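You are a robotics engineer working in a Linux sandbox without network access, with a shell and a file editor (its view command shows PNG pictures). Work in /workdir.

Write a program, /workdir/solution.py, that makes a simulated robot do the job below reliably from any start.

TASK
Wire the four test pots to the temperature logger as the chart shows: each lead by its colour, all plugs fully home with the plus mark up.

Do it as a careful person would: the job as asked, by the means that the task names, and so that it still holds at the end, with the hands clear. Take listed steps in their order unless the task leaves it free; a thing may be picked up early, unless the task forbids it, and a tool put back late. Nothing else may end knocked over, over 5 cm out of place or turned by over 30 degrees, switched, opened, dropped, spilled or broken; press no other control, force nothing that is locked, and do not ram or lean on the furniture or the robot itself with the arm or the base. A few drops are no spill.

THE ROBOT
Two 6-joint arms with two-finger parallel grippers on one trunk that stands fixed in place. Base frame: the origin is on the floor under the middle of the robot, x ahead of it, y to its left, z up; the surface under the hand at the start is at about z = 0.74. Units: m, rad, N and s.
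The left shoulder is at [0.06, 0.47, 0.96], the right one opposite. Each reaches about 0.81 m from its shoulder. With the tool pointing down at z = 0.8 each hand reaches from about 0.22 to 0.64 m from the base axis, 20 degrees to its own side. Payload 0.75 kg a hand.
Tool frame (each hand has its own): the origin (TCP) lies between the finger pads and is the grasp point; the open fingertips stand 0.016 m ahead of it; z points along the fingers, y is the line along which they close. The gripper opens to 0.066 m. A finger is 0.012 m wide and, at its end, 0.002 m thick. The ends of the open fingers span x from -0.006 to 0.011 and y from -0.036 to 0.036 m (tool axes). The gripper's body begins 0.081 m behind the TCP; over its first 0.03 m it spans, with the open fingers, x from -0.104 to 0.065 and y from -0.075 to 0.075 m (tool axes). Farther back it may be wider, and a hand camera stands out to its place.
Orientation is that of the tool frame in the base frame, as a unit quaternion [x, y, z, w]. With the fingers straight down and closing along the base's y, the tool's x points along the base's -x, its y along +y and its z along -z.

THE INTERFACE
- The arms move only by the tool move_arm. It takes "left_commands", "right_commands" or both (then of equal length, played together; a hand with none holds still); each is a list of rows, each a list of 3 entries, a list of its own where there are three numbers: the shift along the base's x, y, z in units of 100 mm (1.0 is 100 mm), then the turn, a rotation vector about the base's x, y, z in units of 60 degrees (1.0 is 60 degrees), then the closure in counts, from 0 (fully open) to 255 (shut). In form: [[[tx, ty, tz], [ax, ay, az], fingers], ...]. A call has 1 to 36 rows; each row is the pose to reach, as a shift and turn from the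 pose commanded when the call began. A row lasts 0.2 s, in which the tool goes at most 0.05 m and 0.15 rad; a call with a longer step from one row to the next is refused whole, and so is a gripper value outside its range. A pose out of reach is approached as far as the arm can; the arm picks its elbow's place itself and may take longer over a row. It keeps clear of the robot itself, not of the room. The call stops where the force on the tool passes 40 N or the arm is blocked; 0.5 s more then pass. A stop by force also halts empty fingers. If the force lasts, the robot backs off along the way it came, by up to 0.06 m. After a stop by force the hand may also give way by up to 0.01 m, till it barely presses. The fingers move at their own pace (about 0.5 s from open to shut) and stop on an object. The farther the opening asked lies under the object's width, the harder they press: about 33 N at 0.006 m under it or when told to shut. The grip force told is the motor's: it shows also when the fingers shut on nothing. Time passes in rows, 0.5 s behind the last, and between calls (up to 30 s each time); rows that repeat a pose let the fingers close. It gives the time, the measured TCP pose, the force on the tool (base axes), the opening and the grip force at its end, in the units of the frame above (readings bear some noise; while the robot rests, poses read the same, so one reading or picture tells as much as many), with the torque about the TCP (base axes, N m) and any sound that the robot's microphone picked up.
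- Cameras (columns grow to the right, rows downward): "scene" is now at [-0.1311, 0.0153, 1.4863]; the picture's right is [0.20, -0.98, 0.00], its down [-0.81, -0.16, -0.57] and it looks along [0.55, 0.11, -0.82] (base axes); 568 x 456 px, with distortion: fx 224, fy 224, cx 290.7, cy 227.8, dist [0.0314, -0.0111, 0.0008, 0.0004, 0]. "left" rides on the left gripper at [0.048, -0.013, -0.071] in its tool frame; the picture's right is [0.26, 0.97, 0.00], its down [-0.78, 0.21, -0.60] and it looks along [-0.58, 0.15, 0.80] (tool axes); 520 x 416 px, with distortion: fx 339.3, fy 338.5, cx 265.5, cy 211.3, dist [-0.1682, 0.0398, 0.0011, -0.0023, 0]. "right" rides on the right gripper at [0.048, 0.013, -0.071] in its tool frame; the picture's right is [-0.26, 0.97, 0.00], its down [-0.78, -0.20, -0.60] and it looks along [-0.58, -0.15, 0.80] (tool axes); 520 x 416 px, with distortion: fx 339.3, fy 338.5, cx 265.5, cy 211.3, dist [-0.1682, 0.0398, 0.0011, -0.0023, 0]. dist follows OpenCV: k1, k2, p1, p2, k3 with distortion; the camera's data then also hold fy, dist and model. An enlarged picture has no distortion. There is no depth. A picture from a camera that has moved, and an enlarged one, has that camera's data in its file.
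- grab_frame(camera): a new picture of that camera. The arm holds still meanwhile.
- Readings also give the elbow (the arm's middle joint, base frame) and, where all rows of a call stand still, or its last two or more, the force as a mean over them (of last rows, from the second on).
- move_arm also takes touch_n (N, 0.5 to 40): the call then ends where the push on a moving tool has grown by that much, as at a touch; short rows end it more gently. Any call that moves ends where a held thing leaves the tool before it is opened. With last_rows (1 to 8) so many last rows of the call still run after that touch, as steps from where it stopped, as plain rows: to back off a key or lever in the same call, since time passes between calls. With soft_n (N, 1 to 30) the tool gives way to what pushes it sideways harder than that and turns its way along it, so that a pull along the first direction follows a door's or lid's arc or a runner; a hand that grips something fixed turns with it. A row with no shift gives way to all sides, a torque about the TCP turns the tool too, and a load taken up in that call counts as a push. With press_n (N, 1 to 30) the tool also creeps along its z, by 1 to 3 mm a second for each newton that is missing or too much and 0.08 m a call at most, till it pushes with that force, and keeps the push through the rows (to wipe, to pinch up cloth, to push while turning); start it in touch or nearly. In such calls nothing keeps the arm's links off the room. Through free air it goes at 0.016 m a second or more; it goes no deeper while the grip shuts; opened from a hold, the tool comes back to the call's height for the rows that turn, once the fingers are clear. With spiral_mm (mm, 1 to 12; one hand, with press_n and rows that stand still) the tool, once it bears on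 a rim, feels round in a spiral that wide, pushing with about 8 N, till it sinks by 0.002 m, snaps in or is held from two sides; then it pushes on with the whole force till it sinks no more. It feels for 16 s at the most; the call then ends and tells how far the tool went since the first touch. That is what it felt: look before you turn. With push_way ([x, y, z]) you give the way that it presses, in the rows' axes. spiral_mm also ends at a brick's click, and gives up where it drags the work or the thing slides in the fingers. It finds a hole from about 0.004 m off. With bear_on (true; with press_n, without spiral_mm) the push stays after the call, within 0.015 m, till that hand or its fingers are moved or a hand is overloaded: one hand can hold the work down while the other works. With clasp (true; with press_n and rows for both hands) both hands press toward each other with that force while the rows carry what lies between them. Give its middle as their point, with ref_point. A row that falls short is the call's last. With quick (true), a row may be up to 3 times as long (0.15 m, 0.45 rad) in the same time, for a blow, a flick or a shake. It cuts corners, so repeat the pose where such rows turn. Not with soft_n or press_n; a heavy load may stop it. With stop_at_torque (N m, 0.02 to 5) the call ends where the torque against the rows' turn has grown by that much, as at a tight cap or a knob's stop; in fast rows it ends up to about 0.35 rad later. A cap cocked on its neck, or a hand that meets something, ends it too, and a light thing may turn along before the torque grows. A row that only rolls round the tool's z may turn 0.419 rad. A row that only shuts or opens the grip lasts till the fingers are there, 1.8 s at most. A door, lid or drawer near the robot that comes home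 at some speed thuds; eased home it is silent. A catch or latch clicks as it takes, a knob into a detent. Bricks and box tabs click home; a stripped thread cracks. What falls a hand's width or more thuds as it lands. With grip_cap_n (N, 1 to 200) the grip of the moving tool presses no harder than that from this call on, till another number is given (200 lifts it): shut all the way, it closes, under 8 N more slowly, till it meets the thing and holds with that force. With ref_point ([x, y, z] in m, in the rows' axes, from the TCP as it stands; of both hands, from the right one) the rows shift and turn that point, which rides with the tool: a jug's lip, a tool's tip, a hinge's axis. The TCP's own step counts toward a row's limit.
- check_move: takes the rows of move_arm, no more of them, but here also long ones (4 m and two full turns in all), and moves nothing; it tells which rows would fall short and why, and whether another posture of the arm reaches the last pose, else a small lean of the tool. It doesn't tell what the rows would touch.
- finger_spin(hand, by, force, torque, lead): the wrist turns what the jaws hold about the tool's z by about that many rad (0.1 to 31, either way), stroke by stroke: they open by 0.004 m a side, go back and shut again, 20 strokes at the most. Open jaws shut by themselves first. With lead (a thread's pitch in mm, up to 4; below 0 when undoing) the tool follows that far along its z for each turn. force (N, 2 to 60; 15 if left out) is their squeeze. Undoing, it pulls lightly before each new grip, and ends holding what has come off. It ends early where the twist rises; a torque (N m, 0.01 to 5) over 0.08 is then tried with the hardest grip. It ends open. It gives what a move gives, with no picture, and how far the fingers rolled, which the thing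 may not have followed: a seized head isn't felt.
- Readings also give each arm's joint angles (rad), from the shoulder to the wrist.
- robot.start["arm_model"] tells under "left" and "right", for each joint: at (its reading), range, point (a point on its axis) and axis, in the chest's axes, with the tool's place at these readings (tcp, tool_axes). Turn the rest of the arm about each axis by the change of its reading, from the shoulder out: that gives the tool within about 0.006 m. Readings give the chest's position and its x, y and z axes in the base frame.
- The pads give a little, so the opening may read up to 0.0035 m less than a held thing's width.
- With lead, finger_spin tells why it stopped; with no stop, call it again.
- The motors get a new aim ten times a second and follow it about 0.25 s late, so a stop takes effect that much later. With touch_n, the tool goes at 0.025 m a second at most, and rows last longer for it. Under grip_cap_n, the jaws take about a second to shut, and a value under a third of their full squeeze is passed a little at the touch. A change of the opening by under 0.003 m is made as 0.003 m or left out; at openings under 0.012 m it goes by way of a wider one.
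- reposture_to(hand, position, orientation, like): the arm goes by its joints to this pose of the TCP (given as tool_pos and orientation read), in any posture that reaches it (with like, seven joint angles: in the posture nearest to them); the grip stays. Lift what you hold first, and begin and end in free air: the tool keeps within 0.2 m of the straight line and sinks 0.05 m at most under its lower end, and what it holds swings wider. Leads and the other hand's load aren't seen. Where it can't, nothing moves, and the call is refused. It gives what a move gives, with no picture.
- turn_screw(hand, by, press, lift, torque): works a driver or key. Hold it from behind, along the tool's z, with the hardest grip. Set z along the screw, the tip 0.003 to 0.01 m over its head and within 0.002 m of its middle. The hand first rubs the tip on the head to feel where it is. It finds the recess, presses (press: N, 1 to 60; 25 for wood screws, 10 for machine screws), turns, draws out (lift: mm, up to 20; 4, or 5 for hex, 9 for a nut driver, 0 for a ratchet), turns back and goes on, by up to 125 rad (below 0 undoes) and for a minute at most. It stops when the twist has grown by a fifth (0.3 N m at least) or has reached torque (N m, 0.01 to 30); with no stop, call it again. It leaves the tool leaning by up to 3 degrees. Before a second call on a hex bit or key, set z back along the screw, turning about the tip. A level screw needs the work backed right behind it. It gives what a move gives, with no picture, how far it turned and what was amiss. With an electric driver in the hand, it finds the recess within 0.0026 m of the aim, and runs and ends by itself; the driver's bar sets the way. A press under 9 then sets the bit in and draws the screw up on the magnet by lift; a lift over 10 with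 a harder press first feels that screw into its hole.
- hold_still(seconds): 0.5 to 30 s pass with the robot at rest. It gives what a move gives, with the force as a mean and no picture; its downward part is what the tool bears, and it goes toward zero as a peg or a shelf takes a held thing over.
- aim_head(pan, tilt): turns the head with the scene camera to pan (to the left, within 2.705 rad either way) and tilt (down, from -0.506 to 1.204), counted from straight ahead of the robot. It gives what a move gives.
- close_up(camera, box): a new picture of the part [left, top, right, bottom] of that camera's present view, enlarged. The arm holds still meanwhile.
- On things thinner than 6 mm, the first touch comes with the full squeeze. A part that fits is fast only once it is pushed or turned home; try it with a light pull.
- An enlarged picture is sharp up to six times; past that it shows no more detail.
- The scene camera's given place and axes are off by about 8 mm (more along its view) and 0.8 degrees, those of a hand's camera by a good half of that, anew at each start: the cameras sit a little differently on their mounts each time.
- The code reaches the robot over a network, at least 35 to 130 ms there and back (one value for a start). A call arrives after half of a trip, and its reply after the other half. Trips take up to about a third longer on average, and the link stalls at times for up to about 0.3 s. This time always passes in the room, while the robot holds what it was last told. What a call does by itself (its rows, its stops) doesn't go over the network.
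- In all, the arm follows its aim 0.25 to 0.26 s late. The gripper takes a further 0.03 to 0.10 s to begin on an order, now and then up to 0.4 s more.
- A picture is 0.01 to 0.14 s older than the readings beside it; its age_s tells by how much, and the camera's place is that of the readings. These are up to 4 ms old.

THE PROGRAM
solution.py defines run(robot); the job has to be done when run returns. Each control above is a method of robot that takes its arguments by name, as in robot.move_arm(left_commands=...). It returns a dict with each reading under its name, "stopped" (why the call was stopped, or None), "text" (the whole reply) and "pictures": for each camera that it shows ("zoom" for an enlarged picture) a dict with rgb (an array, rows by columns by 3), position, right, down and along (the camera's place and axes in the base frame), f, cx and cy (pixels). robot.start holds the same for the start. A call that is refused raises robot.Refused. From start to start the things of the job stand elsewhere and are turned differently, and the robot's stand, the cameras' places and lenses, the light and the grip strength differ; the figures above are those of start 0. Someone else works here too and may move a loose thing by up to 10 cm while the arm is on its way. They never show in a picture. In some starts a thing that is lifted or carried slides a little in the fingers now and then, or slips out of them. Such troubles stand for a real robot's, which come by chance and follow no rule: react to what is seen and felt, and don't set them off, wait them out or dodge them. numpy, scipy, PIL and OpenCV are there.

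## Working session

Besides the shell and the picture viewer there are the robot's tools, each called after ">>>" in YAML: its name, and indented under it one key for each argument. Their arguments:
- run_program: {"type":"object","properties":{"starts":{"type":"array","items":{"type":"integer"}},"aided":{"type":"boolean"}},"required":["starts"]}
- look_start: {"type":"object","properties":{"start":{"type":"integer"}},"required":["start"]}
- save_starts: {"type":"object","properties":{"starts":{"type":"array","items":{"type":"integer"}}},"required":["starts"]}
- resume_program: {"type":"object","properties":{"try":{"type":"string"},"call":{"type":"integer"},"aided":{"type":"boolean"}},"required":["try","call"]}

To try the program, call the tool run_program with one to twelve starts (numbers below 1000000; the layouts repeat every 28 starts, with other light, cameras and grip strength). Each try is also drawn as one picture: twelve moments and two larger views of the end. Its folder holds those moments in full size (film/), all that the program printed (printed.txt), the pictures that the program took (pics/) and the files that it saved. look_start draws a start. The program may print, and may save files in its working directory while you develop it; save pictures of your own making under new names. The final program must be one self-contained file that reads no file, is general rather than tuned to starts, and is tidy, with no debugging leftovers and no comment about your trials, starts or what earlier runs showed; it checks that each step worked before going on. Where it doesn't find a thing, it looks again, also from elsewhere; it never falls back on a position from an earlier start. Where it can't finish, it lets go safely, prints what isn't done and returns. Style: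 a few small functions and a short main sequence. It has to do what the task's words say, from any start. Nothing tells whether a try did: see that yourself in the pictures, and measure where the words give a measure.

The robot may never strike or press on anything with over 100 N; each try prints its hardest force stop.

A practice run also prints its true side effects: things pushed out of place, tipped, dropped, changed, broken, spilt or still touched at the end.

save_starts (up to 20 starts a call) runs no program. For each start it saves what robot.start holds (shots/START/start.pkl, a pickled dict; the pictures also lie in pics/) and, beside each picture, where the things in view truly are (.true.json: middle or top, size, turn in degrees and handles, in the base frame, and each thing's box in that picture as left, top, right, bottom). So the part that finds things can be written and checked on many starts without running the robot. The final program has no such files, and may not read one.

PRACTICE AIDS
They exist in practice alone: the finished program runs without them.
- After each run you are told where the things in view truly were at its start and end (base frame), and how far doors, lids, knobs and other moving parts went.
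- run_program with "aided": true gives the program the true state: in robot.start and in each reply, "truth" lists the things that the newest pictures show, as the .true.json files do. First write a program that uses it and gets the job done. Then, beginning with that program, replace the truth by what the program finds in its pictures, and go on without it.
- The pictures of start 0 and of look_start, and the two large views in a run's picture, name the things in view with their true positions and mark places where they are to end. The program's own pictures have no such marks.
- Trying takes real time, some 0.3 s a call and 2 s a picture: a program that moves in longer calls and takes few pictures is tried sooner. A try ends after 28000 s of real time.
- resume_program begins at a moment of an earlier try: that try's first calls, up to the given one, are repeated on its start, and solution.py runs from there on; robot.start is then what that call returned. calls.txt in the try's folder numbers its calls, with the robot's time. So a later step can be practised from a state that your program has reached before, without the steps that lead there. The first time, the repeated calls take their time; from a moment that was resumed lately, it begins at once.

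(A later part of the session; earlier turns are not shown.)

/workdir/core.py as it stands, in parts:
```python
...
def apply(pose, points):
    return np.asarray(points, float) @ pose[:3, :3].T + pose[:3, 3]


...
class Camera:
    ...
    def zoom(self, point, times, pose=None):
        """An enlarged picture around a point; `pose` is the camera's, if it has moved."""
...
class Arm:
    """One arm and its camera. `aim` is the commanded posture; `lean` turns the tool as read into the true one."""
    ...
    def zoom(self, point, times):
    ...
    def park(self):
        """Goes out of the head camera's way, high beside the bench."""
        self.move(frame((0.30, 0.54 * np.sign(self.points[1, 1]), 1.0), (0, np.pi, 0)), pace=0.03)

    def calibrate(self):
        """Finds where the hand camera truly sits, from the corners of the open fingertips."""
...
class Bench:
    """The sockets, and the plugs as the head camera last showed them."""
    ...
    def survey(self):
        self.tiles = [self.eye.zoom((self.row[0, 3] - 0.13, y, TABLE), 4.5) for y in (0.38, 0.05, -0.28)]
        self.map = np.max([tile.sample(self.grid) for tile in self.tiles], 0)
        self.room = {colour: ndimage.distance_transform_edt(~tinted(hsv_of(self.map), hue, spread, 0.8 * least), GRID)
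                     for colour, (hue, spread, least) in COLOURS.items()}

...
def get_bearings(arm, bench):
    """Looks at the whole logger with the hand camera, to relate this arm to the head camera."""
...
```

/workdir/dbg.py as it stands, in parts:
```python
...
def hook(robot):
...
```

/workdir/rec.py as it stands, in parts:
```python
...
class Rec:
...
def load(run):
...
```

```bash
cd /workdir && sed -n 420,864p core.py
```

```text
        joints = joints.copy()
        for _ in range(40):
            pose, jacobian = self.forward(joints)
            error, jacobian = offset(pose, target)[:count], jacobian[:count, :count]
            step = np.linalg.solve(jacobian.T @ jacobian + 1e-4 * np.eye(count), jacobian.T @ error)
            joints[:count] += step / max(1, abs(step).max() / 0.4)
            joints[2] = max(joints[2], 0.3)
            if norm(error) < 2e-5:
                break
        return joints

    def posture(self, target, near=None):
        """Joint angles for a pose, with the wrist bent the way that keeps the forearm nearly unrolled."""
        near = self.joints if near is None else near
        joints = self.solve(target, near)
        options = [joints, np.r_[joints[:3], joints[3] + np.pi, -joints[4], joints[5] + np.pi]]
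        for option in options:
            option[3:] = (option[3:] + np.pi) % (2 * np.pi) - np.pi
        return min(options, key=lambda q: abs(q[3]) + 0.3 * abs(q - near).sum() + 9 * (abs(q[5]) > 2.9))

    def strain(self, pose):
        """How awkward a pose is: by a stretched elbow, a straight wrist, or the hand's nearness to the robot's platform."""
        wrist = apply(pose, (0, 0, -WRIST)) - self.points[1]
        reach, room = norm(wrist), apply(pose, HAND)[:, 0].min() - PLATFORM
        if reach > 0.597 or room < 0:
            return np.inf
        along = (reach ** 2 + UPPER_ARM ** 2 - FOREARM ** 2) / (2 * reach)
        up = np.cross(wrist, np.cross((0, 0, 1), wrist))
        elbow = wrist * along / reach + up / norm(up) * np.sqrt(UPPER_ARM ** 2 - along ** 2)
        bend = norm(np.cross((wrist - elbow) / FOREARM, pose[:3, 2]))
        return (max(reach - 0.54, 0) / 0.02) ** 2 + (max(0.3 - bend, 0) / 0.1) ** 2 + (max(0.035 - room, 0) / 0.012) ** 2

    def send(self, aims, **options):
        """Commands a row of postures."""
        start = self.forward(self.aim)[0]
        steps = [offset(start, self.forward(aim)[0]) for aim in aims]
        rows = [[list(step[:3] * 10), list(step[3:] / (60 * DEG)), self.grip] for step in steps]
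        self.take(self.robot.move_arm(**{self.side + "_commands": rows}, **options))
        self.aim = self.joints if self.stopped else aims[-1]
        if self.stopped:
            raise Setback(f"the {self.side} arm was stopped: {self.stopped}")

    def move(self, *targets, pace=0.02, free=True):
        """Goes straight through the poses, each joint commanded ahead by its dead band."""
        begin, here, aims = self.joints, self.joints, [self.aim]
        for target in targets:
            first, last = here, self.posture(target, here)
            start = self.forward(first)[0]
            way = offset(start, self.forward(last)[0])
            count = int(max(norm(way[:3]) / pace, norm(way[3:]) / 0.08, abs(last - first).max() / 0.15)) + 1
            for share in np.r_[1:count, count - 0.4, count - 0.1, count] / count:
                joints = self.solve(frame(start[:3, 3] + share * way[:3]), first + share * (last - first), 3)
                moving = abs(joints - here) > 0.3e-3
                aims.append(np.where(moving, joints + np.sign(joints - here) * PLAY, aims[-1] + joints - here))
                here = joints
        for at in range(1, len(aims), 36):
            self.send(aims[at:at + 36])
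        if free:
            lead = aims[-1] - here
            slid = (self.joints - begin) * np.sign(lead) > 2e-3 if len(aims) < 8 else abs(lead) > 0.9 * PLAY
            self.aim = np.where(slid, self.joints + lead, self.aim)

    def glide(self, aim):
        """Eases the command over to another posture."""
        count = int(abs(aim - self.aim).max() / 0.025) + 2
        self.send([self.aim + (aim - self.aim) * share / count for share in range(1, count + 1)])

    def push(self, plug, force):
        """Bears on the held plug along its pins, at a pose, with this force beyond the joints' friction."""
        joints = self.solve(plug @ inv(self.held), self.joints)
        pose, jacobian = self.forward(joints)
        way = plug[:3, 0] * np.sign(force)
        torques = jacobian.T @ np.r_[way, np.cross(plug[:3, 3] - pose[:3, 3], way)] * abs(force)
        turning = np.linalg.lstsq(jacobian, np.r_[way, 0, 0, 0], rcond=1e-3)[0]
        self.glide(joints + np.clip(turning / 0.3, -1, 1) * PLAY + torques / STIFFNESS)

    def open_to(self, gap):
        self.grip = int(round(255 * (1 - gap / FULL_GAP)))
        self.send([self.aim])

    def zoom(self, point, times):
        view = self.camera.zoom(point, times, self.pose @ self.mount)
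        self.pose = view.pose @ inv(self.given_mount) @ self.lean
        self.joints = self.solve(self.pose, self.joints)
        view.pose = self.pose @ self.mount
        for side in (1, -1):
            view.cover(apply(self.pose, (FINGER + [0, self.gap / 2, 0]) * [1, side, 1]))
        return view

    def level(self, seen, true):
        """Learns how the hand truly leans from a thing whose true axes are known; gives that thing's place."""
        in_tool = inv(self.pose) @ seen
        change = np.eye(4)
        change[:3, :3] = self.pose[:3, :3].T @ true[:3, :3] @ in_tool[:3, :3].T
        self.lean, self.pose = self.lean @ change, self.pose @ change
        return self.pose @ in_tool

    def park(self):
        """Goes out of the head camera's way, high beside the bench."""
        self.move(frame((0.30, 0.54 * np.sign(self.points[1, 1]), 1.0), (0, np.pi, 0)), pace=0.03)

    def calibrate(self):
        """Finds where the hand camera truly sits, from the corners of the open fingertips."""
        views = [View(self.camera.lens), self.camera.look()]
        x, y = np.meshgrid(np.arange(-25, 28, 0.1), np.arange(12, 62, 0.1), indexing="ij")
        sums, pulls = np.zeros((3, 3)), np.zeros(3)
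        for side in (1, -1):
            grid = np.stack([x * MM, side * y * MM, np.full_like(x, FINGERTIP[2])], -1)
            shade = np.max([view.sample(apply(view.pose @ inv(self.mount), grid)).max(2) for view in views], 0)
            finger, ground = np.percentile(shade, [10, 80])
            dark = cv2.morphologyEx((shade < 0.6 * finger + 0.4 * ground).astype(np.uint8), cv2.MORPH_OPEN, disc(5))
            labels, _, areas, _ = blobs(dark)
            corner = np.argmax(np.where(labels == 1 + areas.argmax(), 0.83 * x - 0.56 * y, -np.inf))
            ray = grid.reshape(-1, 3)[corner] - self.mount[:3, 3]
            across = np.eye(3) - np.outer(ray, ray) / (ray @ ray)
            sums, pulls = sums + across, pulls + across @ (FINGERTIP + [0, side * FULL_GAP / 2, 0])
        self.mount = frame(np.linalg.solve(sums, pulls) - self.mount[:3, 3]) @ self.mount


# ---------------------------------------------------------------- the bench

def blue_row(view):
    """Roughly where the logger's front is: the place at which the blue of logger and pots fits best."""
    x, y = np.meshgrid(np.arange(0.3, 0.8, 0.005), np.arange(-0.35, 0.35, 0.005))
    places = np.stack([x, y, np.full_like(x, TABLE)], -1)

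    def blue(*spots):
        rgb = np.array([view.sample(places + spot) for spot in itertools.product(*spots)]) / view.rgb.mean((0, 1))
        return np.clip((rgb[..., 2] - rgb[..., 0]) / (rgb.sum(-1) + 1e-3), 0, 0.06).mean(0)

    logger = np.linspace(-0.1, 0.1, 11)
    pots = [ROW[name] + side for name in ROW if name.startswith("pot") for side in (-0.03, 0, 0.03)]
    score = (blue([0], logger, [0.005, 0.015, 0.05, 0.09]) + blue([0.01, 0.07], logger, [0.098])
             + blue([0.04], pots, [0.07, 0.08]) - blue([-0.012, -0.03], logger, [0])
             - blue([0], [-0.125, 0.125], [0.01, 0.03, 0.05]))
    return frame(places.reshape(-1, 3)[score.argmax()] + [0, 0, SOCKET_HEIGHT])


def find_row(eye):
    """The pose of the row of sockets, in the middle of the logger's front."""
    guess = blue_row(eye.look())
    view = eye.zoom(guess[:3, 3], 6)
    pose, count = find_socket(view, guess @ frame((0, ROW["CH 2"], 0)), "CH 2", 45, (40, 3))
    if count < 14:
        raise Setback("the logger's front is not in view")
    left, right = (view.at_height(apply(pose, (0, y - ROW["CH 2"], 0)), TABLE + SOCKET_HEIGHT) for y in (0.1, -0.1))
    return frame((left + right) / 2, (0, 0, np.arctan2(right[0] - left[0], left[1] - right[1])))


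class Bench:
    """The sockets, and the plugs as the head camera last showed them."""

    def __init__(self, robot):
        robot.aim_head(pan=0.05, tilt=0.75)
        self.eye = Camera(robot, "scene")
        self.row = find_row(self.eye)
        self.sockets = {name: self.row @ frame((0, y, 0)) for name, y in ROW.items()}
        self.grid = table_grid((0.18, self.row[0, 3] - 0.006), (-0.55, 0.65), GRID)

    def survey(self):
        self.tiles = [self.eye.zoom((self.row[0, 3] - 0.13, y, TABLE), 4.5) for y in (0.38, 0.05, -0.28)]
        self.map = np.max([tile.sample(self.grid) for tile in self.tiles], 0)
        self.room = {colour: ndimage.distance_transform_edt(~tinted(hsv_of(self.map), hue, spread, 0.8 * least), GRID)
                     for colour, (hue, spread, least) in COLOURS.items()}

    def tile(self, pose):
        return min(self.tiles, key=lambda view: norm(view.project(pose[:3, 3]) / view.rgb.shape[1::-1] - 0.5))

    def loose(self, colour, count):
        """The plugs of this colour that lie on the table, from left to right."""
        return sorted(spot_plugs(self.map, self.grid, colour)[:count], key=lambda plug: -plug[1, 3])

    def holds(self, name, colour):
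        """Whether a plug of this colour sits in the socket."""
        x, y = np.meshgrid(np.arange(-28, -4), np.arange(-9, 10))
        top = apply(self.sockets[name], np.stack([x * MM, y * MM, np.full(x.shape, BODY[2] / 2)], -1))
        return tinted(hsv_of(self.tile(self.sockets[name]).sample(top)), *COLOURS[colour]).mean() > 0.6

    def clashes(self, tool):
        """Whether the hand's body would meet logger or pots."""
        x, y, z = apply(inv(self.row) @ tool, HAND).T
        return ((abs(y) < 0.38) & ((x > -0.005) & (z < 0.07) | (x > 0.025) & (abs(y) > 0.13) & (z < 0.118))).any()

    def crowding(self, plug, colour):
        """How much other plugs and leads, and less so its own lead, are in the way of a plug that lies there."""
        cells = (apply(plug, [(x, 0, 0) for x in np.arange(-0.04, 0.011, 0.01)]) - self.grid[0, 0])[:, :2].T / GRID
        return sum((max(0.04 - ndimage.map_coordinates(room, cells, order=0, mode="nearest").min(), 0) / 0.007) ** 2
                   * (0.25 if other == colour else 1) for other, room in self.room.items())


# ---------------------------------------------------------------- handling

def get_bearings(arm, bench):
    """Looks at the whole logger with the hand camera, to relate this arm to the head camera."""
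    side = np.sign(arm.points[1, 1])
    arm.move(bench.row @ frame((-0.125, 0.035 * side, 0.10), (0, 0, -15 * DEG * side)) @ frame(turn=(0, 135 * DEG, 0)), pace=0.03)
    socket = bench.sockets["CH 2"]
    seen, count = find_socket(arm.zoom(socket[:3, 3], 1), socket, "CH 2", 55, (20, 4))
    if count < 13:
        raise Setback(f"the {arm.side} hand camera doesn't show the logger")
    arm.shift = arm.level(seen, socket) @ inv(socket)


def sight_plug(arm, guess, colour):
    """The pose of a plug that lies under the hand."""
    x, y, _ = middle = apply(guess, MIDDLE)
    view = arm.zoom(middle, 1.4)
    grid = table_grid((x - 0.06, x + 0.06), (y - 0.06, y + 0.06), 1.5 * MM) + [0, 0, middle[2] - TABLE - BODY[2] / 2]
    near = [plug for plug in spot_plugs(view.sample(grid), grid, colour)
            if norm(apply(plug, MIDDLE) - middle) < 0.022 and plug[:3, 0] @ guess[:3, 0] > 0.85]
    if not near:
        raise Setback(f"the {colour} plug is not where it was")
    seen, plus = fit_plug(view, near[0], colour, (8, 8, 5, 2, 2, 6))
    if not plus:
        raise Setback(f"the {colour} plug doesn't show its plus mark")
    level = frame(turn=(0, 0, yaw(seen)))
    return arm.level(seen, level) if seen[2, 2] > np.cos(4 * DEG) else frame(seen[:3, 3]) @ level


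def sight_held(arm, colour):
    """Finds how the plug sits in the fingers; gives the picture that shows it."""
    view = arm.zoom(apply(arm.pose @ arm.held, (0.004, 0, 0.004)), 1.6)
    plug, plus = fit_plug(view, arm.pose @ arm.held, colour, (3, 1, 2, 1, 5, 1))
    if not plus:
        raise Setback(f"the {colour} plug sits badly in the fingers")
    arm.held = inv(arm.pose) @ plug
    view.cover(apply(plug, np.vstack([SHELL, [(PIN, y, 2.5 * MM) for y in (-0.008, 0.008)]])))
    return view


def pick(arm, plug, colour, tilt):
    """Takes a lying plug by its sides."""
    hold = grasp(tilt)
    arm.move(raised(plug, 0.055) @ hold, pace=0.03)
    for height in (0.03, 0.015):
        plug = sight_plug(arm, plug, colour)
        arm.move(raised(plug, height) @ hold)
    arm.open_to(NARROW_GAP)
    plug = sight_plug(arm, plug, colour)
    arm.move(raised(plug, 0.008) @ hold, plug @ hold, free=False)
    arm.open_to(0)
    if abs(arm.gap - BODY[1] + MM) > 1.5 * MM:
        raise Setback(f"the fingers did not close on the {colour} plug's sides")
    arm.held = inv(arm.pose) @ plug
    sight_held(arm, colour)


def carry(arm, goal, row):
    """Brings the held plug to a pose, low over the table and behind the plugs that are already in."""
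    start = arm.pose @ arm.held
    start = row @ frame((min(0, -0.075 - (inv(row) @ start)[0, 3]), 0, 0)) @ inv(row) @ start
    lift, over = (raised(pose, row[2, 3] + 0.018 - pose[2, 3]) for pose in (start, goal))
    first = raised(start, min(0.018, lift[2, 3] - start[2, 3]))
    arm.move(*(pose @ inv(arm.held) for pose in (first, lift, over, goal)))


def put_down(arm, spot, row):
    carry(arm, raised(spot, 0.015), row)
    arm.move(spot @ inv(arm.held), pace=0.005, free=False)


def line_up(arm, colour, name, socket):
    """Steers the pins into the holes, looking again at each step; gives the socket's pose."""
    socket = arm.level(find_socket(sight_held(arm, colour), socket, name, 20, (8, 2.5))[0], socket)
    for stand in (0.06, 0.04, 0.029, 0.022):
        arm.move(socket @ frame((-stand, 0, 0)) @ inv(arm.held), pace=0.005)
        view = sight_held(arm, colour)
        with contextlib.suppress(Setback):
            socket = fit_holes(view, socket, (2, 0.1))
    arm.move(*(socket @ frame((-stand, 0, 0)) @ inv(arm.held) for stand in (0.016, 0.008)), pace=0.002, free=False)
    return socket


def depth(arm, socket):
    return (inv(socket) @ arm.pose @ arm.held)[0, 3]


def press_home(arm, socket):
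    """Pushes straight on, harder and harder, until the plug snaps in."""
    force = 0
    for _ in range(16):
        force = min(force + np.clip((36 - norm(arm.force)) / 2, -2, 3.5), 27)
        arm.push(socket @ frame((depth(arm, socket) + MM, 0, 0)), force)
        if "snap" in arm.heard:
            return
        if force > 6 and depth(arm, socket) < -0.011:
            raise Setback("the pins missed the holes")
    raise Setback("the plug did not snap home")


def draw_out(arm, socket):
    """Pulls the pins straight out of the holes."""
    for force in np.arange(1, 24, 2):
        if depth(arm, socket) > -0.016:
            arm.push(socket @ frame((depth(arm, socket) - 2 * MM, 0, 0)), -force)
    arm.glide(arm.joints)


def plug_in(arm, bench, colour, name):
    socket = arm.shift @ bench.sockets[name]
    stand_off = frame((-0.095, 0, 0.004))
    carry(arm, socket @ stand_off, arm.shift @ bench.row)
    for _ in range(3):
        try:
            socket = line_up(arm, colour, name, socket)
            return press_home(arm, socket)
        except Setback as setback:
            if arm.gap < 0.02:
                raise
            print(f"{name}: {setback}")
            draw_out(arm, socket)
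            arm.move(socket @ stand_off @ inv(arm.held), pace=0.01)
    raise Setback(f"the {colour} plug did not go into {name}")


def let_go(arm):
    """Takes all load off the hand, opens it and draws it up and back."""
    arm.held = None
    arm.glide(arm.joints)
    arm.open_to(0.04)
    back = 0.04 * (arm.pose[0, 3] > 0.38)
    arm.move(frame((-back / 8, 0, 0.025)) @ arm.pose, frame((-back, 0, 0.07)) @ arm.pose)
    arm.open_to(FULL_GAP)


def move_plug(arms, bench, lead, end, spot):
    """Takes one end of a lead to a spot on the table or, without one, into its socket."""
    plug = lead.ends[end]
    _, arm, tilt = best_way(arms, bench, plug, lead.goals[end] if spot is None else spot)
    try:
        pick(arm, arm.shift @ plug, lead.colour, tilt)
        if spot is None:
            plug_in(arm, bench, lead.colour, lead.names[end])
        else:
            put_down(arm, arm.shift @ spot, arm.shift @ bench.row)
    except Setback as setback:
        print(f"{lead.colour} lead: {setback}")
        if arm.held is not None and arm.gap > 0.02:
            put_down(arm, arm.shift @ plug, arm.shift @ bench.row)
    finally:
        let_go(arm)
        arm.park()


# ---------------------------------------------------------------- planning

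def best_way(arms, bench, plug, goal):
    """The least strain with which a plug can be taken to a goal, and the arm and tilt for it."""
    ways = [(sum(arm.strain(arm.shift @ pose @ grasp(tilt)) for pose in (plug, goal)) + (tilt / DEG / 8 - 3.25) ** 2, arm, tilt)
            for tilt in TILTS if not any(bench.clashes(pose @ grasp(tilt)) for pose in (plug, goal)) for arm in arms]
    return min(ways, key=lambda way: way[0], default=(np.inf, None, None))


def under_loop(ends, plug, margin):
    """Whether a plug lies within the loop that a lead makes between two poses."""
    (x1, y1, _), (x2, y2, _) = (apply(end, (-0.055, 0, 0)) for end in ends)
    width = np.clip(abs(y1 - y2) / 2, 0.08, 0.19)
    depth = np.sqrt(2 * (LEAD / np.pi) ** 2 - width ** 2)
    x, y, _ = apply(plug, MIDDLE)
    return np.hypot((y - (y1 + y2) / 2) / (width + margin), max((x1 + x2) / 2 - x, 0) / (depth + margin)) < 1


class Lead:
    """A lead's sockets and ends from left to right, which ends are still open, and which of these are in view."""

    def __init__(self, bench, colour, names):
        self.colour, self.names = colour, sorted(names, key=ROW.get, reverse=True)
        self.goals = [bench.sockets[name] for name in self.names]
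        self.open = [end for end in (0, 1) if not bench.holds(self.names[end], colour)]
        plugs = dict(zip(self.open, bench.loose(colour, len(self.open))))
        self.ends = [plugs.get(end, self.goals[end]) for end in (0, 1)]
        self.loose = list(plugs)

    def with_end(self, end, pose):
        return [pose if other == end else self.ends[other] for other in (0, 1)]

    def reaches(self, end, pose):
        """Whether one end can go there without dragging the other."""
        return norm(pose[:3, 3] - self.ends[1 - end][:3, 3]) < SPAN

    def buries(self, ends, leads):
        """The loose plugs of other leads on which this one would come to lie."""
        return [(lead, end) for lead in leads if lead is not self for end in lead.loose
                if under_loop(ends, lead.ends[end], 0.02)]


def best_spot(arms, bench, leads, lead, end, for_long):
    """The clearest place on the way to its socket to which a plug can be taken, and what that move is worth."""
    plug, partner, goal = lead.ends[end], lead.ends[1 - end], lead.goals[end]
    loops = [ends for other in leads if other is not lead and other.open for ends in (other.ends, other.goals)]

    def remoteness(pose):
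        return min(best_way(arms, bench, pose, goal)[0], 15) + 70 * abs(pose[1, 3] - goal[1, 3])

    def cost(spot):
        crossed = (spot[1, 3] - partner[1, 3]) * (1 if end else -1) > -0.03
        return (best_way(arms, bench, plug, spot)[0] + remoteness(spot) + bench.crowding(spot, lead.colour)
                + 25 * crossed + 20 * len(lead.buries(lead.with_end(end, spot), leads))
                + 25 * for_long * sum(under_loop(ends, spot, 0.035) for ends in loops))

    spots = [frame(place) for place in table_grid((0.31, bench.row[0, 3] - 0.08), (-0.48, 0.58), 0.015).reshape(-1, 3)]
    spot = min((spot for spot in spots if lead.reaches(end, spot)
                and min(norm(spot[:3, 3] - pose[:3, 3]) for pose in lead.ends) > 0.055), key=cost)
    return remoteness(plug) - cost(spot), lead, end, spot


def next_move(arms, bench, leads):
    """The lead and end to move next, and the spot for it if it can't go into its socket yet."""
    def rank(lead, end):
        """Wide leads go first, logger's end foremost, as their shallow loops leave room for handing over."""
        if norm(lead.goals[0][:3, 3] - lead.goals[1][:3, 3]) > 0.25:
            return 0, lead.names[end].startswith("pot")
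        return 1 + len(lead.buries(lead.goals, leads)), sum(abs(lead.ends[i][1, 3] - lead.goals[i][1, 3]) for i in (0, 1))

    loose = [(lead, end) for lead in leads for end in lead.loose]
    due = [plug for plug in loose if rank(*plug) == min(rank(*other) for other in loose)]
    in_the_way = []
    for lead, end in due:
        goal = lead.goals[end]
        if lead.reaches(end, goal) and best_way(arms, bench, lead.ends[end], goal)[0] < np.inf:
            buried = lead.buries(lead.with_end(end, goal), leads)
            if not buried:
                return lead, end, None
            in_the_way += buried
    moves = [best_spot(arms, bench, leads, *plug, bool(in_the_way)) for plug in in_the_way or due]
    return max(moves, key=lambda move: move[0])[1:]


def main(robot):
    chart = {"yellow": ("pot 1", "CH 3"), "green": ("pot 2", "CH 1"), "orange": ("pot 3", "CH 4"), "purple": ("pot 4", "CH 2")}
    arms = [Arm(robot, side) for side in ("left", "right")]
    for arm in arms:
        arm.park()
        arm.calibrate()
    bench = Bench(robot)
    for arm in arms:
        get_bearings(arm, bench)
        arm.park()
    for _ in range(26):
        bench.survey()
        leads = [Lead(bench, colour, names) for colour, names in chart.items()]
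        if not any(lead.loose for lead in leads):
            break
        move_plug(arms, bench, *next_move(arms, bench, leads))
    print("open:", [lead.names[end] for lead in leads for end in lead.open])
```

```bash
cd /workdir && cat dbg.py rec.py t12.py t13.py t9.py; ls; ls runs
```

```text
"""development only: overlays and printing"""
import core, cv2, numpy as np, os, sys
from core import *
np.set_printoptions(precision=1,suppress=True,linewidth=200)
def show(T): v=offset(np.eye(4),T); return f'{v[:3]*1000} {v[3:]/DEG}'
OUT='ov'; count=[0]; LOG=[None]; ROBOT=[None]
def log(*a):
    if LOG[0] is None: LOG[0]=open('log.txt','w')
    print(f'#{ROBOT[0].n}',*a,file=LOG[0],flush=True)
def save(im,tag):
    os.makedirs(OUT,exist_ok=True); count[0]+=1
    cv2.imwrite(f'{OUT}/{ROBOT[0].n:03d}{tag}.jpg',im[::-1,::-1,::-1] if im.shape[1]<=520 else im[...,::-1],[1,90])
def P(p): return tuple(int(round(v*16)) for v in p)
def draw_plug(im,view,pose,col=(255,0,0)):
    pts=view.project(apply(pose,SHELL)); h=cv2.convexHull(np.round(pts*16).astype(np.int32))
    cv2.polylines(im,[h],True,col,1,cv2.LINE_AA,4)
    for m in (PLUS,MINUS,(PIN,0.0055,0),(PIN,-0.0055,0)): cv2.circle(im,P(view.project(apply(pose,m))),32,col,1,cv2.LINE_AA,4)
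state={}
def wrap(obj,name,after=None,before=None):
    if not hasattr(obj,name): return
    f=getattr(obj,name)
    def g(*a,**k):
        if before: before(*a,**k)
        try: r=f(*a,**k)
        except Setback as e:
            log(name,'FAILED',e); raise
        if after: after(r,*a,**k)
        return r
    setattr(obj,name,g)
def hook(robot):
    ROBOT[0]=robot; LOG[0]=None
    if state.get('hooked'): return
    state['hooked']=True
    f0,s0=core.fit_plug,core.find_socket
    def fit_plug(view,guess,colour,*a,**k):
        im=view.rgb.copy(); hand=im.shape[1]<=520
        try: r=f0(view,guess,colour,*a,**k)
        except Setback:
            draw_plug(im,view,guess,(0,0,255)); save(im,'plugfail'); raise
        if hand: draw_plug(im,view,r[0]); save(im,'plug'); state['plug']=(view,r[0])
        if not r[1]: log('  no plus')
        return r
    def find_socket(view,guess,socket,*a,**k):
        im=view.rgb.copy(); im[view.clear==0,2]//=2
        def draw(p,col):
            for m in core.marks_of(socket): cv2.circle(im,P(view.project(apply(p,(0,m[0]*MM,m[1]*MM)))),32,col,1,cv2.LINE_AA,4)
        mine=state.get('plug',(None,))[0] is view
        try: r=s0(view,guess,socket,*a,**k)
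        except Setback:
            if mine: log('   sock none','at',show(inv(guess)@state['plug'][1]))
            draw(guess,(0,0,255)); save(im,'sockfail'); raise
        if im.shape[1]<=520: log('   sock',r[1],show(inv(guess)@r[0]),*(['at',show(inv(r[0])@state['plug'][1])] if mine else []))
        draw(r[0],(255,0,0)); save(im,'sock'); return r
    core.fit_plug=fit_plug; core.find_socket=find_socket
    h0=core.fit_holes
    def fit_holes(view,guess,*a,**k):
        im=view.rgb.copy(); im[view.clear==0,2]//=2
        def draw(p,col):
            for y,z,area,_ in HOLES:
                t=np.linspace(0,6.28,9); r=np.sqrt(area/np.pi)
                for q in view.project(apply(p,np.c_[0*t,y+r*np.cos(t),r*np.sin(t)]*MM)): cv2.circle(im,P(q),8,col,1,cv2.LINE_AA,4)
        try: r=h0(view,guess,*a,**k)
        except Setback:
            log('   holes none','at',show(inv(guess)@state['plug'][1])); draw(guess,(0,0,255)); save(im,'holesfail'); raise
        log('   holes',(inv(guess)@r)[:3,3]*1000,'at',show(inv(r)@state['plug'][1])); state['sock']=r
        draw(r,(255,0,0)); save(im,'holes'); return r
    core.fit_holes=fit_holes
    wrap(core,'get_bearings',lambda r,arm,*a: log('bearings',arm.side,show(arm.shift),'lean',show(arm.lean)[11:],'mount',(arm.mount-arm.given_mount)[:3,3]*1000))
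    wrap(core,'sight_plug',lambda r,arm,guess,*a: log('   plug',show(inv(guess)@r),'lean',show(arm.lean)[11:],'q',arm.joints[2:5].round(2).tolist()))
    def b(arm,plug,colour,tilt,*a): state['hold']=grasp(tilt); log(' pick',arm.side,colour,round(tilt/DEG),plug[:2,3]*1000,round(yaw(plug)/DEG))
    wrap(core,'pick',lambda r,arm,*a: log('  held',show(state['hold']@arm.held),'gap',arm.gap),b)
    def b(arm,colour,name,*a): log(' line_up',name,'q',arm.joints[2:5].round(2).tolist())
    def a_(r,arm,*a): state['s']=r; state['pushes']=[]; log('  entered',show(inv(r)@arm.pose@arm.held),arm.force,'held',show(state['hold']@arm.held),'q',arm.joints[2:5].round(2).tolist())
    wrap(core,'line_up',a_,b)
    def a_(r,arm,*a):
        log('   push',round(float(a[1]),1),show(inv(state['s'])@arm.pose@arm.held),arm.force,arm.heard)
    wrap(core.Arm,'push',a_)
    wrap(core.Arm,'send')
    wrap(core,'put_down',lambda r,arm,spot,*a: log('  put',show(inv(spot)@arm.pose@arm.held),arm.force))
    def a_(r,arms,bench,leads,*a):
        lead,end,spot=r
        log('MOVE',lead.colour,lead.names[end],'from',lead.ends[end][:2,3]*1000,round(yaw(lead.ends[end])/DEG),'to','socket' if spot is None else spot[:2,3]*1000)
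        draw_map(bench,leads,r)
    wrap(core,'next_move',a_)
    wrap(core,'press_home'); wrap(core,'sight_held')
def draw_map(bench,leads,move=None):
    g=table_grid((0.2,0.6),(-0.5,0.6),1.4*MM)
    im=np.max([t.sample(g) for t in bench.tiles],0)[::-1,::-1].copy()
    px=lambda p: P(((g[0,-1,1]-p[1])/1.4/MM,(g[-1,0,0]-p[0])/1.4/MM))
    def box(T,col): cv2.polylines(im,[np.array([px(apply(T,(x,y,0))) for x,y in ((0,.0125),(.015,0),(0,-.0125),(-.034,-.0125),(-.034,.0125))])],True,col,1,cv2.LINE_AA,4)
    for l in leads:
        for e in l.loose: box(l.ends[e],(0,0,0))
    if move:
        l,e,spot=move; to=l.goals[e] if spot is None else spot
        box(to,(255,0,0)); cv2.line(im,px(l.ends[e][:3,3]),px(to[:3,3]),(255,0,0),1,cv2.LINE_AA,4)
    save(im,'map')
"""development only: records every call and reply; replays them"""
import pickle, numpy as np, cv2, time
class Rec:
    def __init__(s,robot):
        s._r=robot; s.start=robot.start; s.Refused=robot.Refused; s.f=open('rec.pkl','wb'); s._dump(('start',{},robot.start)); s.n=0; s.truth=robot.start.get('truth')
    def _dump(s,e):
        r=dict(e[2]); r['pictures']={k:{**v,'rgb':cv2.imencode('.png',v['rgb'])[1]} for k,v in r.get('pictures',{}).items()}
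        pickle.dump((e[0],e[1],r),s.f); s.f.flush()
    def __getattr__(s,name):
        def call(**kw):
            r=getattr(s._r,name)(**kw); s.n+=1; s.last=r
            if r.get('truth'): s.truth=r['truth']
            s._dump((name,kw,r)); return r
        return call
def load(run):
    out=[]
    with open(f'/workdir/runs/{run}/rec.pkl','rb') as f:
        while True:
            try: e=pickle.load(f)
            except EOFError: break
            for v in e[2]['pictures'].values(): v['rgb']=cv2.imdecode(v['rgb'],1)
            out.append(e)
    return out
class Replay:
    class Refused(Exception): pass
    def __init__(s,run):
        s.log=load(run); s.start=s.log[0][2]; s.n=0; s.truth=s.start.get('truth')
    def __getattr__(s,name):
        def call(**kw):
            s.n+=1
            if s.n>=len(s.log): raise SystemExit('end of record')
            e=s.log[s.n]
            if e[0]!=name: raise SystemExit(f'diverged at {s.n}: {name} for {e[0]}')
            s.last=e[2]
            if e[2].get('truth'): s.truth=e[2]['truth']
            return e[2]
        return call
# planner on an ideal model of all layouts
import core,rec,json,numpy as np,sys,time,pickle
from core import *
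chart = {"yellow": ("pot 1", "CH 3"), "green": ("pot 2", "CH 1"), "orange": ("pot 3", "CH 4"), "purple": ("pot 4", "CH 2")}
class Fake(Bench):
    def __init__(s,x,c,plugs):
        s.row=frame((x,c,0.78)); s.sockets={n:s.row@frame((0,y,0)) for n,y in ROW.items()}; s.plugs=plugs; s.seated=set()
        s.grid=table_grid((0.18,x-0.006),(-0.55,0.65),GRID)
    def holds(s,n,c): return n in s.seated
    def loose(s,c,k): return sorted(s.plugs[c],key=lambda p:-p[1,3])
    def survey(s,leads):
        s.room={}
        for l in leads:
            m=np.zeros(s.grid.shape[:2],np.uint8); a,b=l.ends
            w=np.clip(abs(a[1,3]-b[1,3])/2,0.08,0.19); d=np.sqrt(2*(LEAD/np.pi)**2-w*w); t=np.linspace(0,np.pi,30)
            pts=[a[:2,3]]+list(np.c_[(a[0,3]+b[0,3])/2-0.055-0.85*d*np.sin(t),(a[1,3]+b[1,3])/2+w*np.cos(t)][2:-2])+[b[:2,3]]
            f=lambda p:((np.array(p)-s.grid[0,0,:2])/GRID)[...,::-1].astype(np.int32)
            cv2.polylines(m,[f(pts)],False,1,2)
            for e in l.ends: cv2.line(m,f(e[:2,3]),f(apply(e,(-0.034,0,0))[:2]),1,12)
            s.room[l.colour]=ndimage.distance_transform_edt(m==0,GRID)
for st in map(int,sys.argv[1:]):
    R=type('R',(),{})(); R.start=pickle.load(open(f'shots/{st}/start.pkl','rb'))
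    arms=[Arm(R,s) for s in ('left','right')]
    T=json.load(open(f'shots/{st}/pics/000_scene.true.json'))['things']
    plugs={c:[frame(t['centre'],(0,0,(t['yaw']+90)*DEG))@frame(-MIDDLE) for t in T if t['name']==c+' plug'] for c in chart}
    b=Fake(0.46 if st==24 else 0.529,{0:.08,17:.08,24:.12,25:-.01}.get(st,.03),plugs); o=[]; t0=time.time()
    for k in range(25):
        leads=[Lead(b,c,n) for c,n in chart.items()]; b.survey(leads)
        if not any(l.loose for l in leads): break
        l,e,spot=next_move(arms,b,leads)
        cost,arm,tilt=best_way(arms,b,l.ends[e],l.goals[e] if spot is None else spot)
        b.plugs[l.colour]=[p for p in b.plugs[l.colour] if p is not l.ends[e]]+([] if spot is None else [spot])
        if spot is None: b.seated.add(l.names[e])
        o.append(f"{l.colour[0]}{'LR'[e]}>"+(l.names[e].replace(' ','') if spot is None else f'{spot[0,3]*100:.0f},{spot[1,3]*100:.0f}')+(f'({cost:.0f})' if cost>4 else ''))
    print(st,len(o),' '.join(o),f'{time.time()-t0:.0f}s',flush=True)
import core,dbg,rec,sys,os,numpy as np
from core import *
os.makedirs('/tmp/w',exist_ok=True); os.chdir('/tmp/w')
R=rec.Replay(sys.argv[1]); dbg.hook(R)
s0=core.Arm.send
def send(s,aims,**k):
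    try: s0(s,aims,**k)
    finally:
        if R.n>=int(sys.argv[2]): print(R.n,'lead',(aims[-1]-s.joints)*1000,'cart',offset(s.pose,s.forward(aims[-1])[0])*1000,'F',s.force,'T',np.array(R.last[s.side+'_wrist_torque'])*10,s.gap,s.heard)
core.Arm.send=send
try: core.main(R)
except BaseException as e: print(repr(e)[:100])
import core,rec,cv2,numpy as np,sys
from core import *
L=rec.load(sys.argv[1])
Z=[(i,e) for i,e in enumerate(L) if e[0]=='close_up' and e[1]['camera']=='scene']
print([i for i,_ in Z])
grid=table_grid((0.08,0.56),(-0.55,0.65),1*MM)
out=[]
for k in (1,4,7,10,13):
    if k+3>len(Z): break
    m=np.max([View(e[2]['pictures']['zoom']).sample(grid) for _,e in Z[k:k+3]],0)[::-1,::-1,::-1].copy()
    for x in np.arange(0.1,0.56,0.1): cv2.putText(m,f'{x:.1f}',(0,int((0.56-x)*1000)),0,0.5,(0,0,255)); cv2.line(m,(30,int((0.56-x)*1000)),(60,int((0.56-x)*1000)),(0,0,255))
    out.append(m)
from mont import mont
mont(out[:4],'v/m.png',2,0.7)
__pycache__
ba.py
ba2.py
col.py
core.py
dbg.py
dev.py
kin.py
meas.py
mont.py
pfit.py
pics
rec.py
runs
shots
solution.py
start0
stub.py
t1.py
t10.py
t11.py
t12.py
t13.py
t2.py
t3.py
t4.py
t5.py
t6.py
t7.py
t8.py
t9.py
tips.py
v
003_start0
004_start0
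005_start0
006_start0
007_start0
007_start13
007_start24
007_start3
008_start0
008_start13
008_start3
009_start0
010_start0
011_start0
012_start4
013_start3
013_start4
014_start3
014_start4
015_start3
```

```bash
cd /workdir && python3 - <<'E'
import rec,cv2,numpy as np
out=[]
for r in ('008_start0','008_start13','008_start3'):
    L=rec.load(r)
    Z=[(i,e) for i,e in enumerate(L) if e[0]=='close_up' and e[1]['camera']=='scene']
    print([(i,e[1]['box']) for i,e in Z])
    out.append(Z[4][1][2]['pictures']['zoom']['rgb'][...,::-1])
    print(out[-1].shape)
cv2.imwrite('v/m.png',np.hstack(out[:2]))
E
```

```text
[(7, [232, 210, 326, 286]), (8, [138, 228, 265, 329]), (9, [222, 231, 348, 332]), (10, [307, 235, 433, 336]), (11, [226, 144, 339, 235])]
(453, 568, 3)
[(7, [244, 212, 339, 288]), (8, [116, 240, 242, 341]), (9, [221, 244, 347, 346]), (10, [328, 249, 455, 351]), (11, [237, 134, 351, 226])]
(453, 568, 3)
[(7, [247, 212, 342, 288]), (8, [134, 230, 260, 331]), (9, [222, 234, 348, 335]), (10, [312, 238, 438, 339]), (11, [240, 142, 354, 233])]
(453, 568, 3)
```

View /workdir/v/m.png

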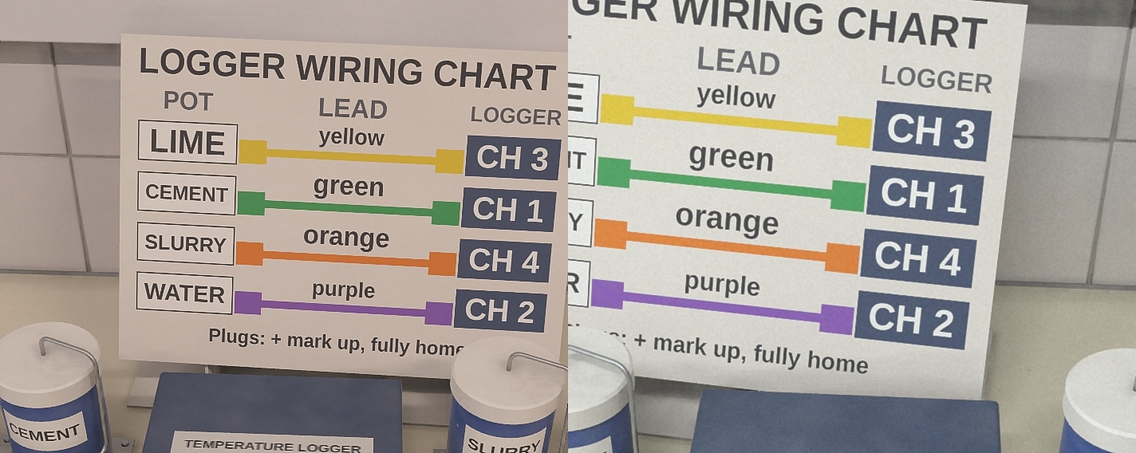

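```bash
cd /workdir && cat > solution.py <<'E'
import sys; sys.path.insert(0,'/workdir')
import core, dbg
from core import *
from rec import Rec
def run(robot):
    robot=Rec(robot); dbg.hook(robot)
    arms = [Arm(robot, side) for side in ("left", "right")]
    for arm in arms:
        arm.park()
        arm.calibrate()
    try:
        bench = Bench(robot)
    except Setback as e:
        print(e); return
    bench.survey()
    bench.eye.zoom(apply(bench.row,(0.26,0,0.12)),3.2)
    for y in (0.25,-0.25): bench.eye.zoom(apply(bench.row,(0.06,y,0.03)),5)
    for arm in arms:
        try: core.get_bearings(arm, bench)
        except Setback as e: print(e)
        arm.park()
E
```

```text
(no output)
```

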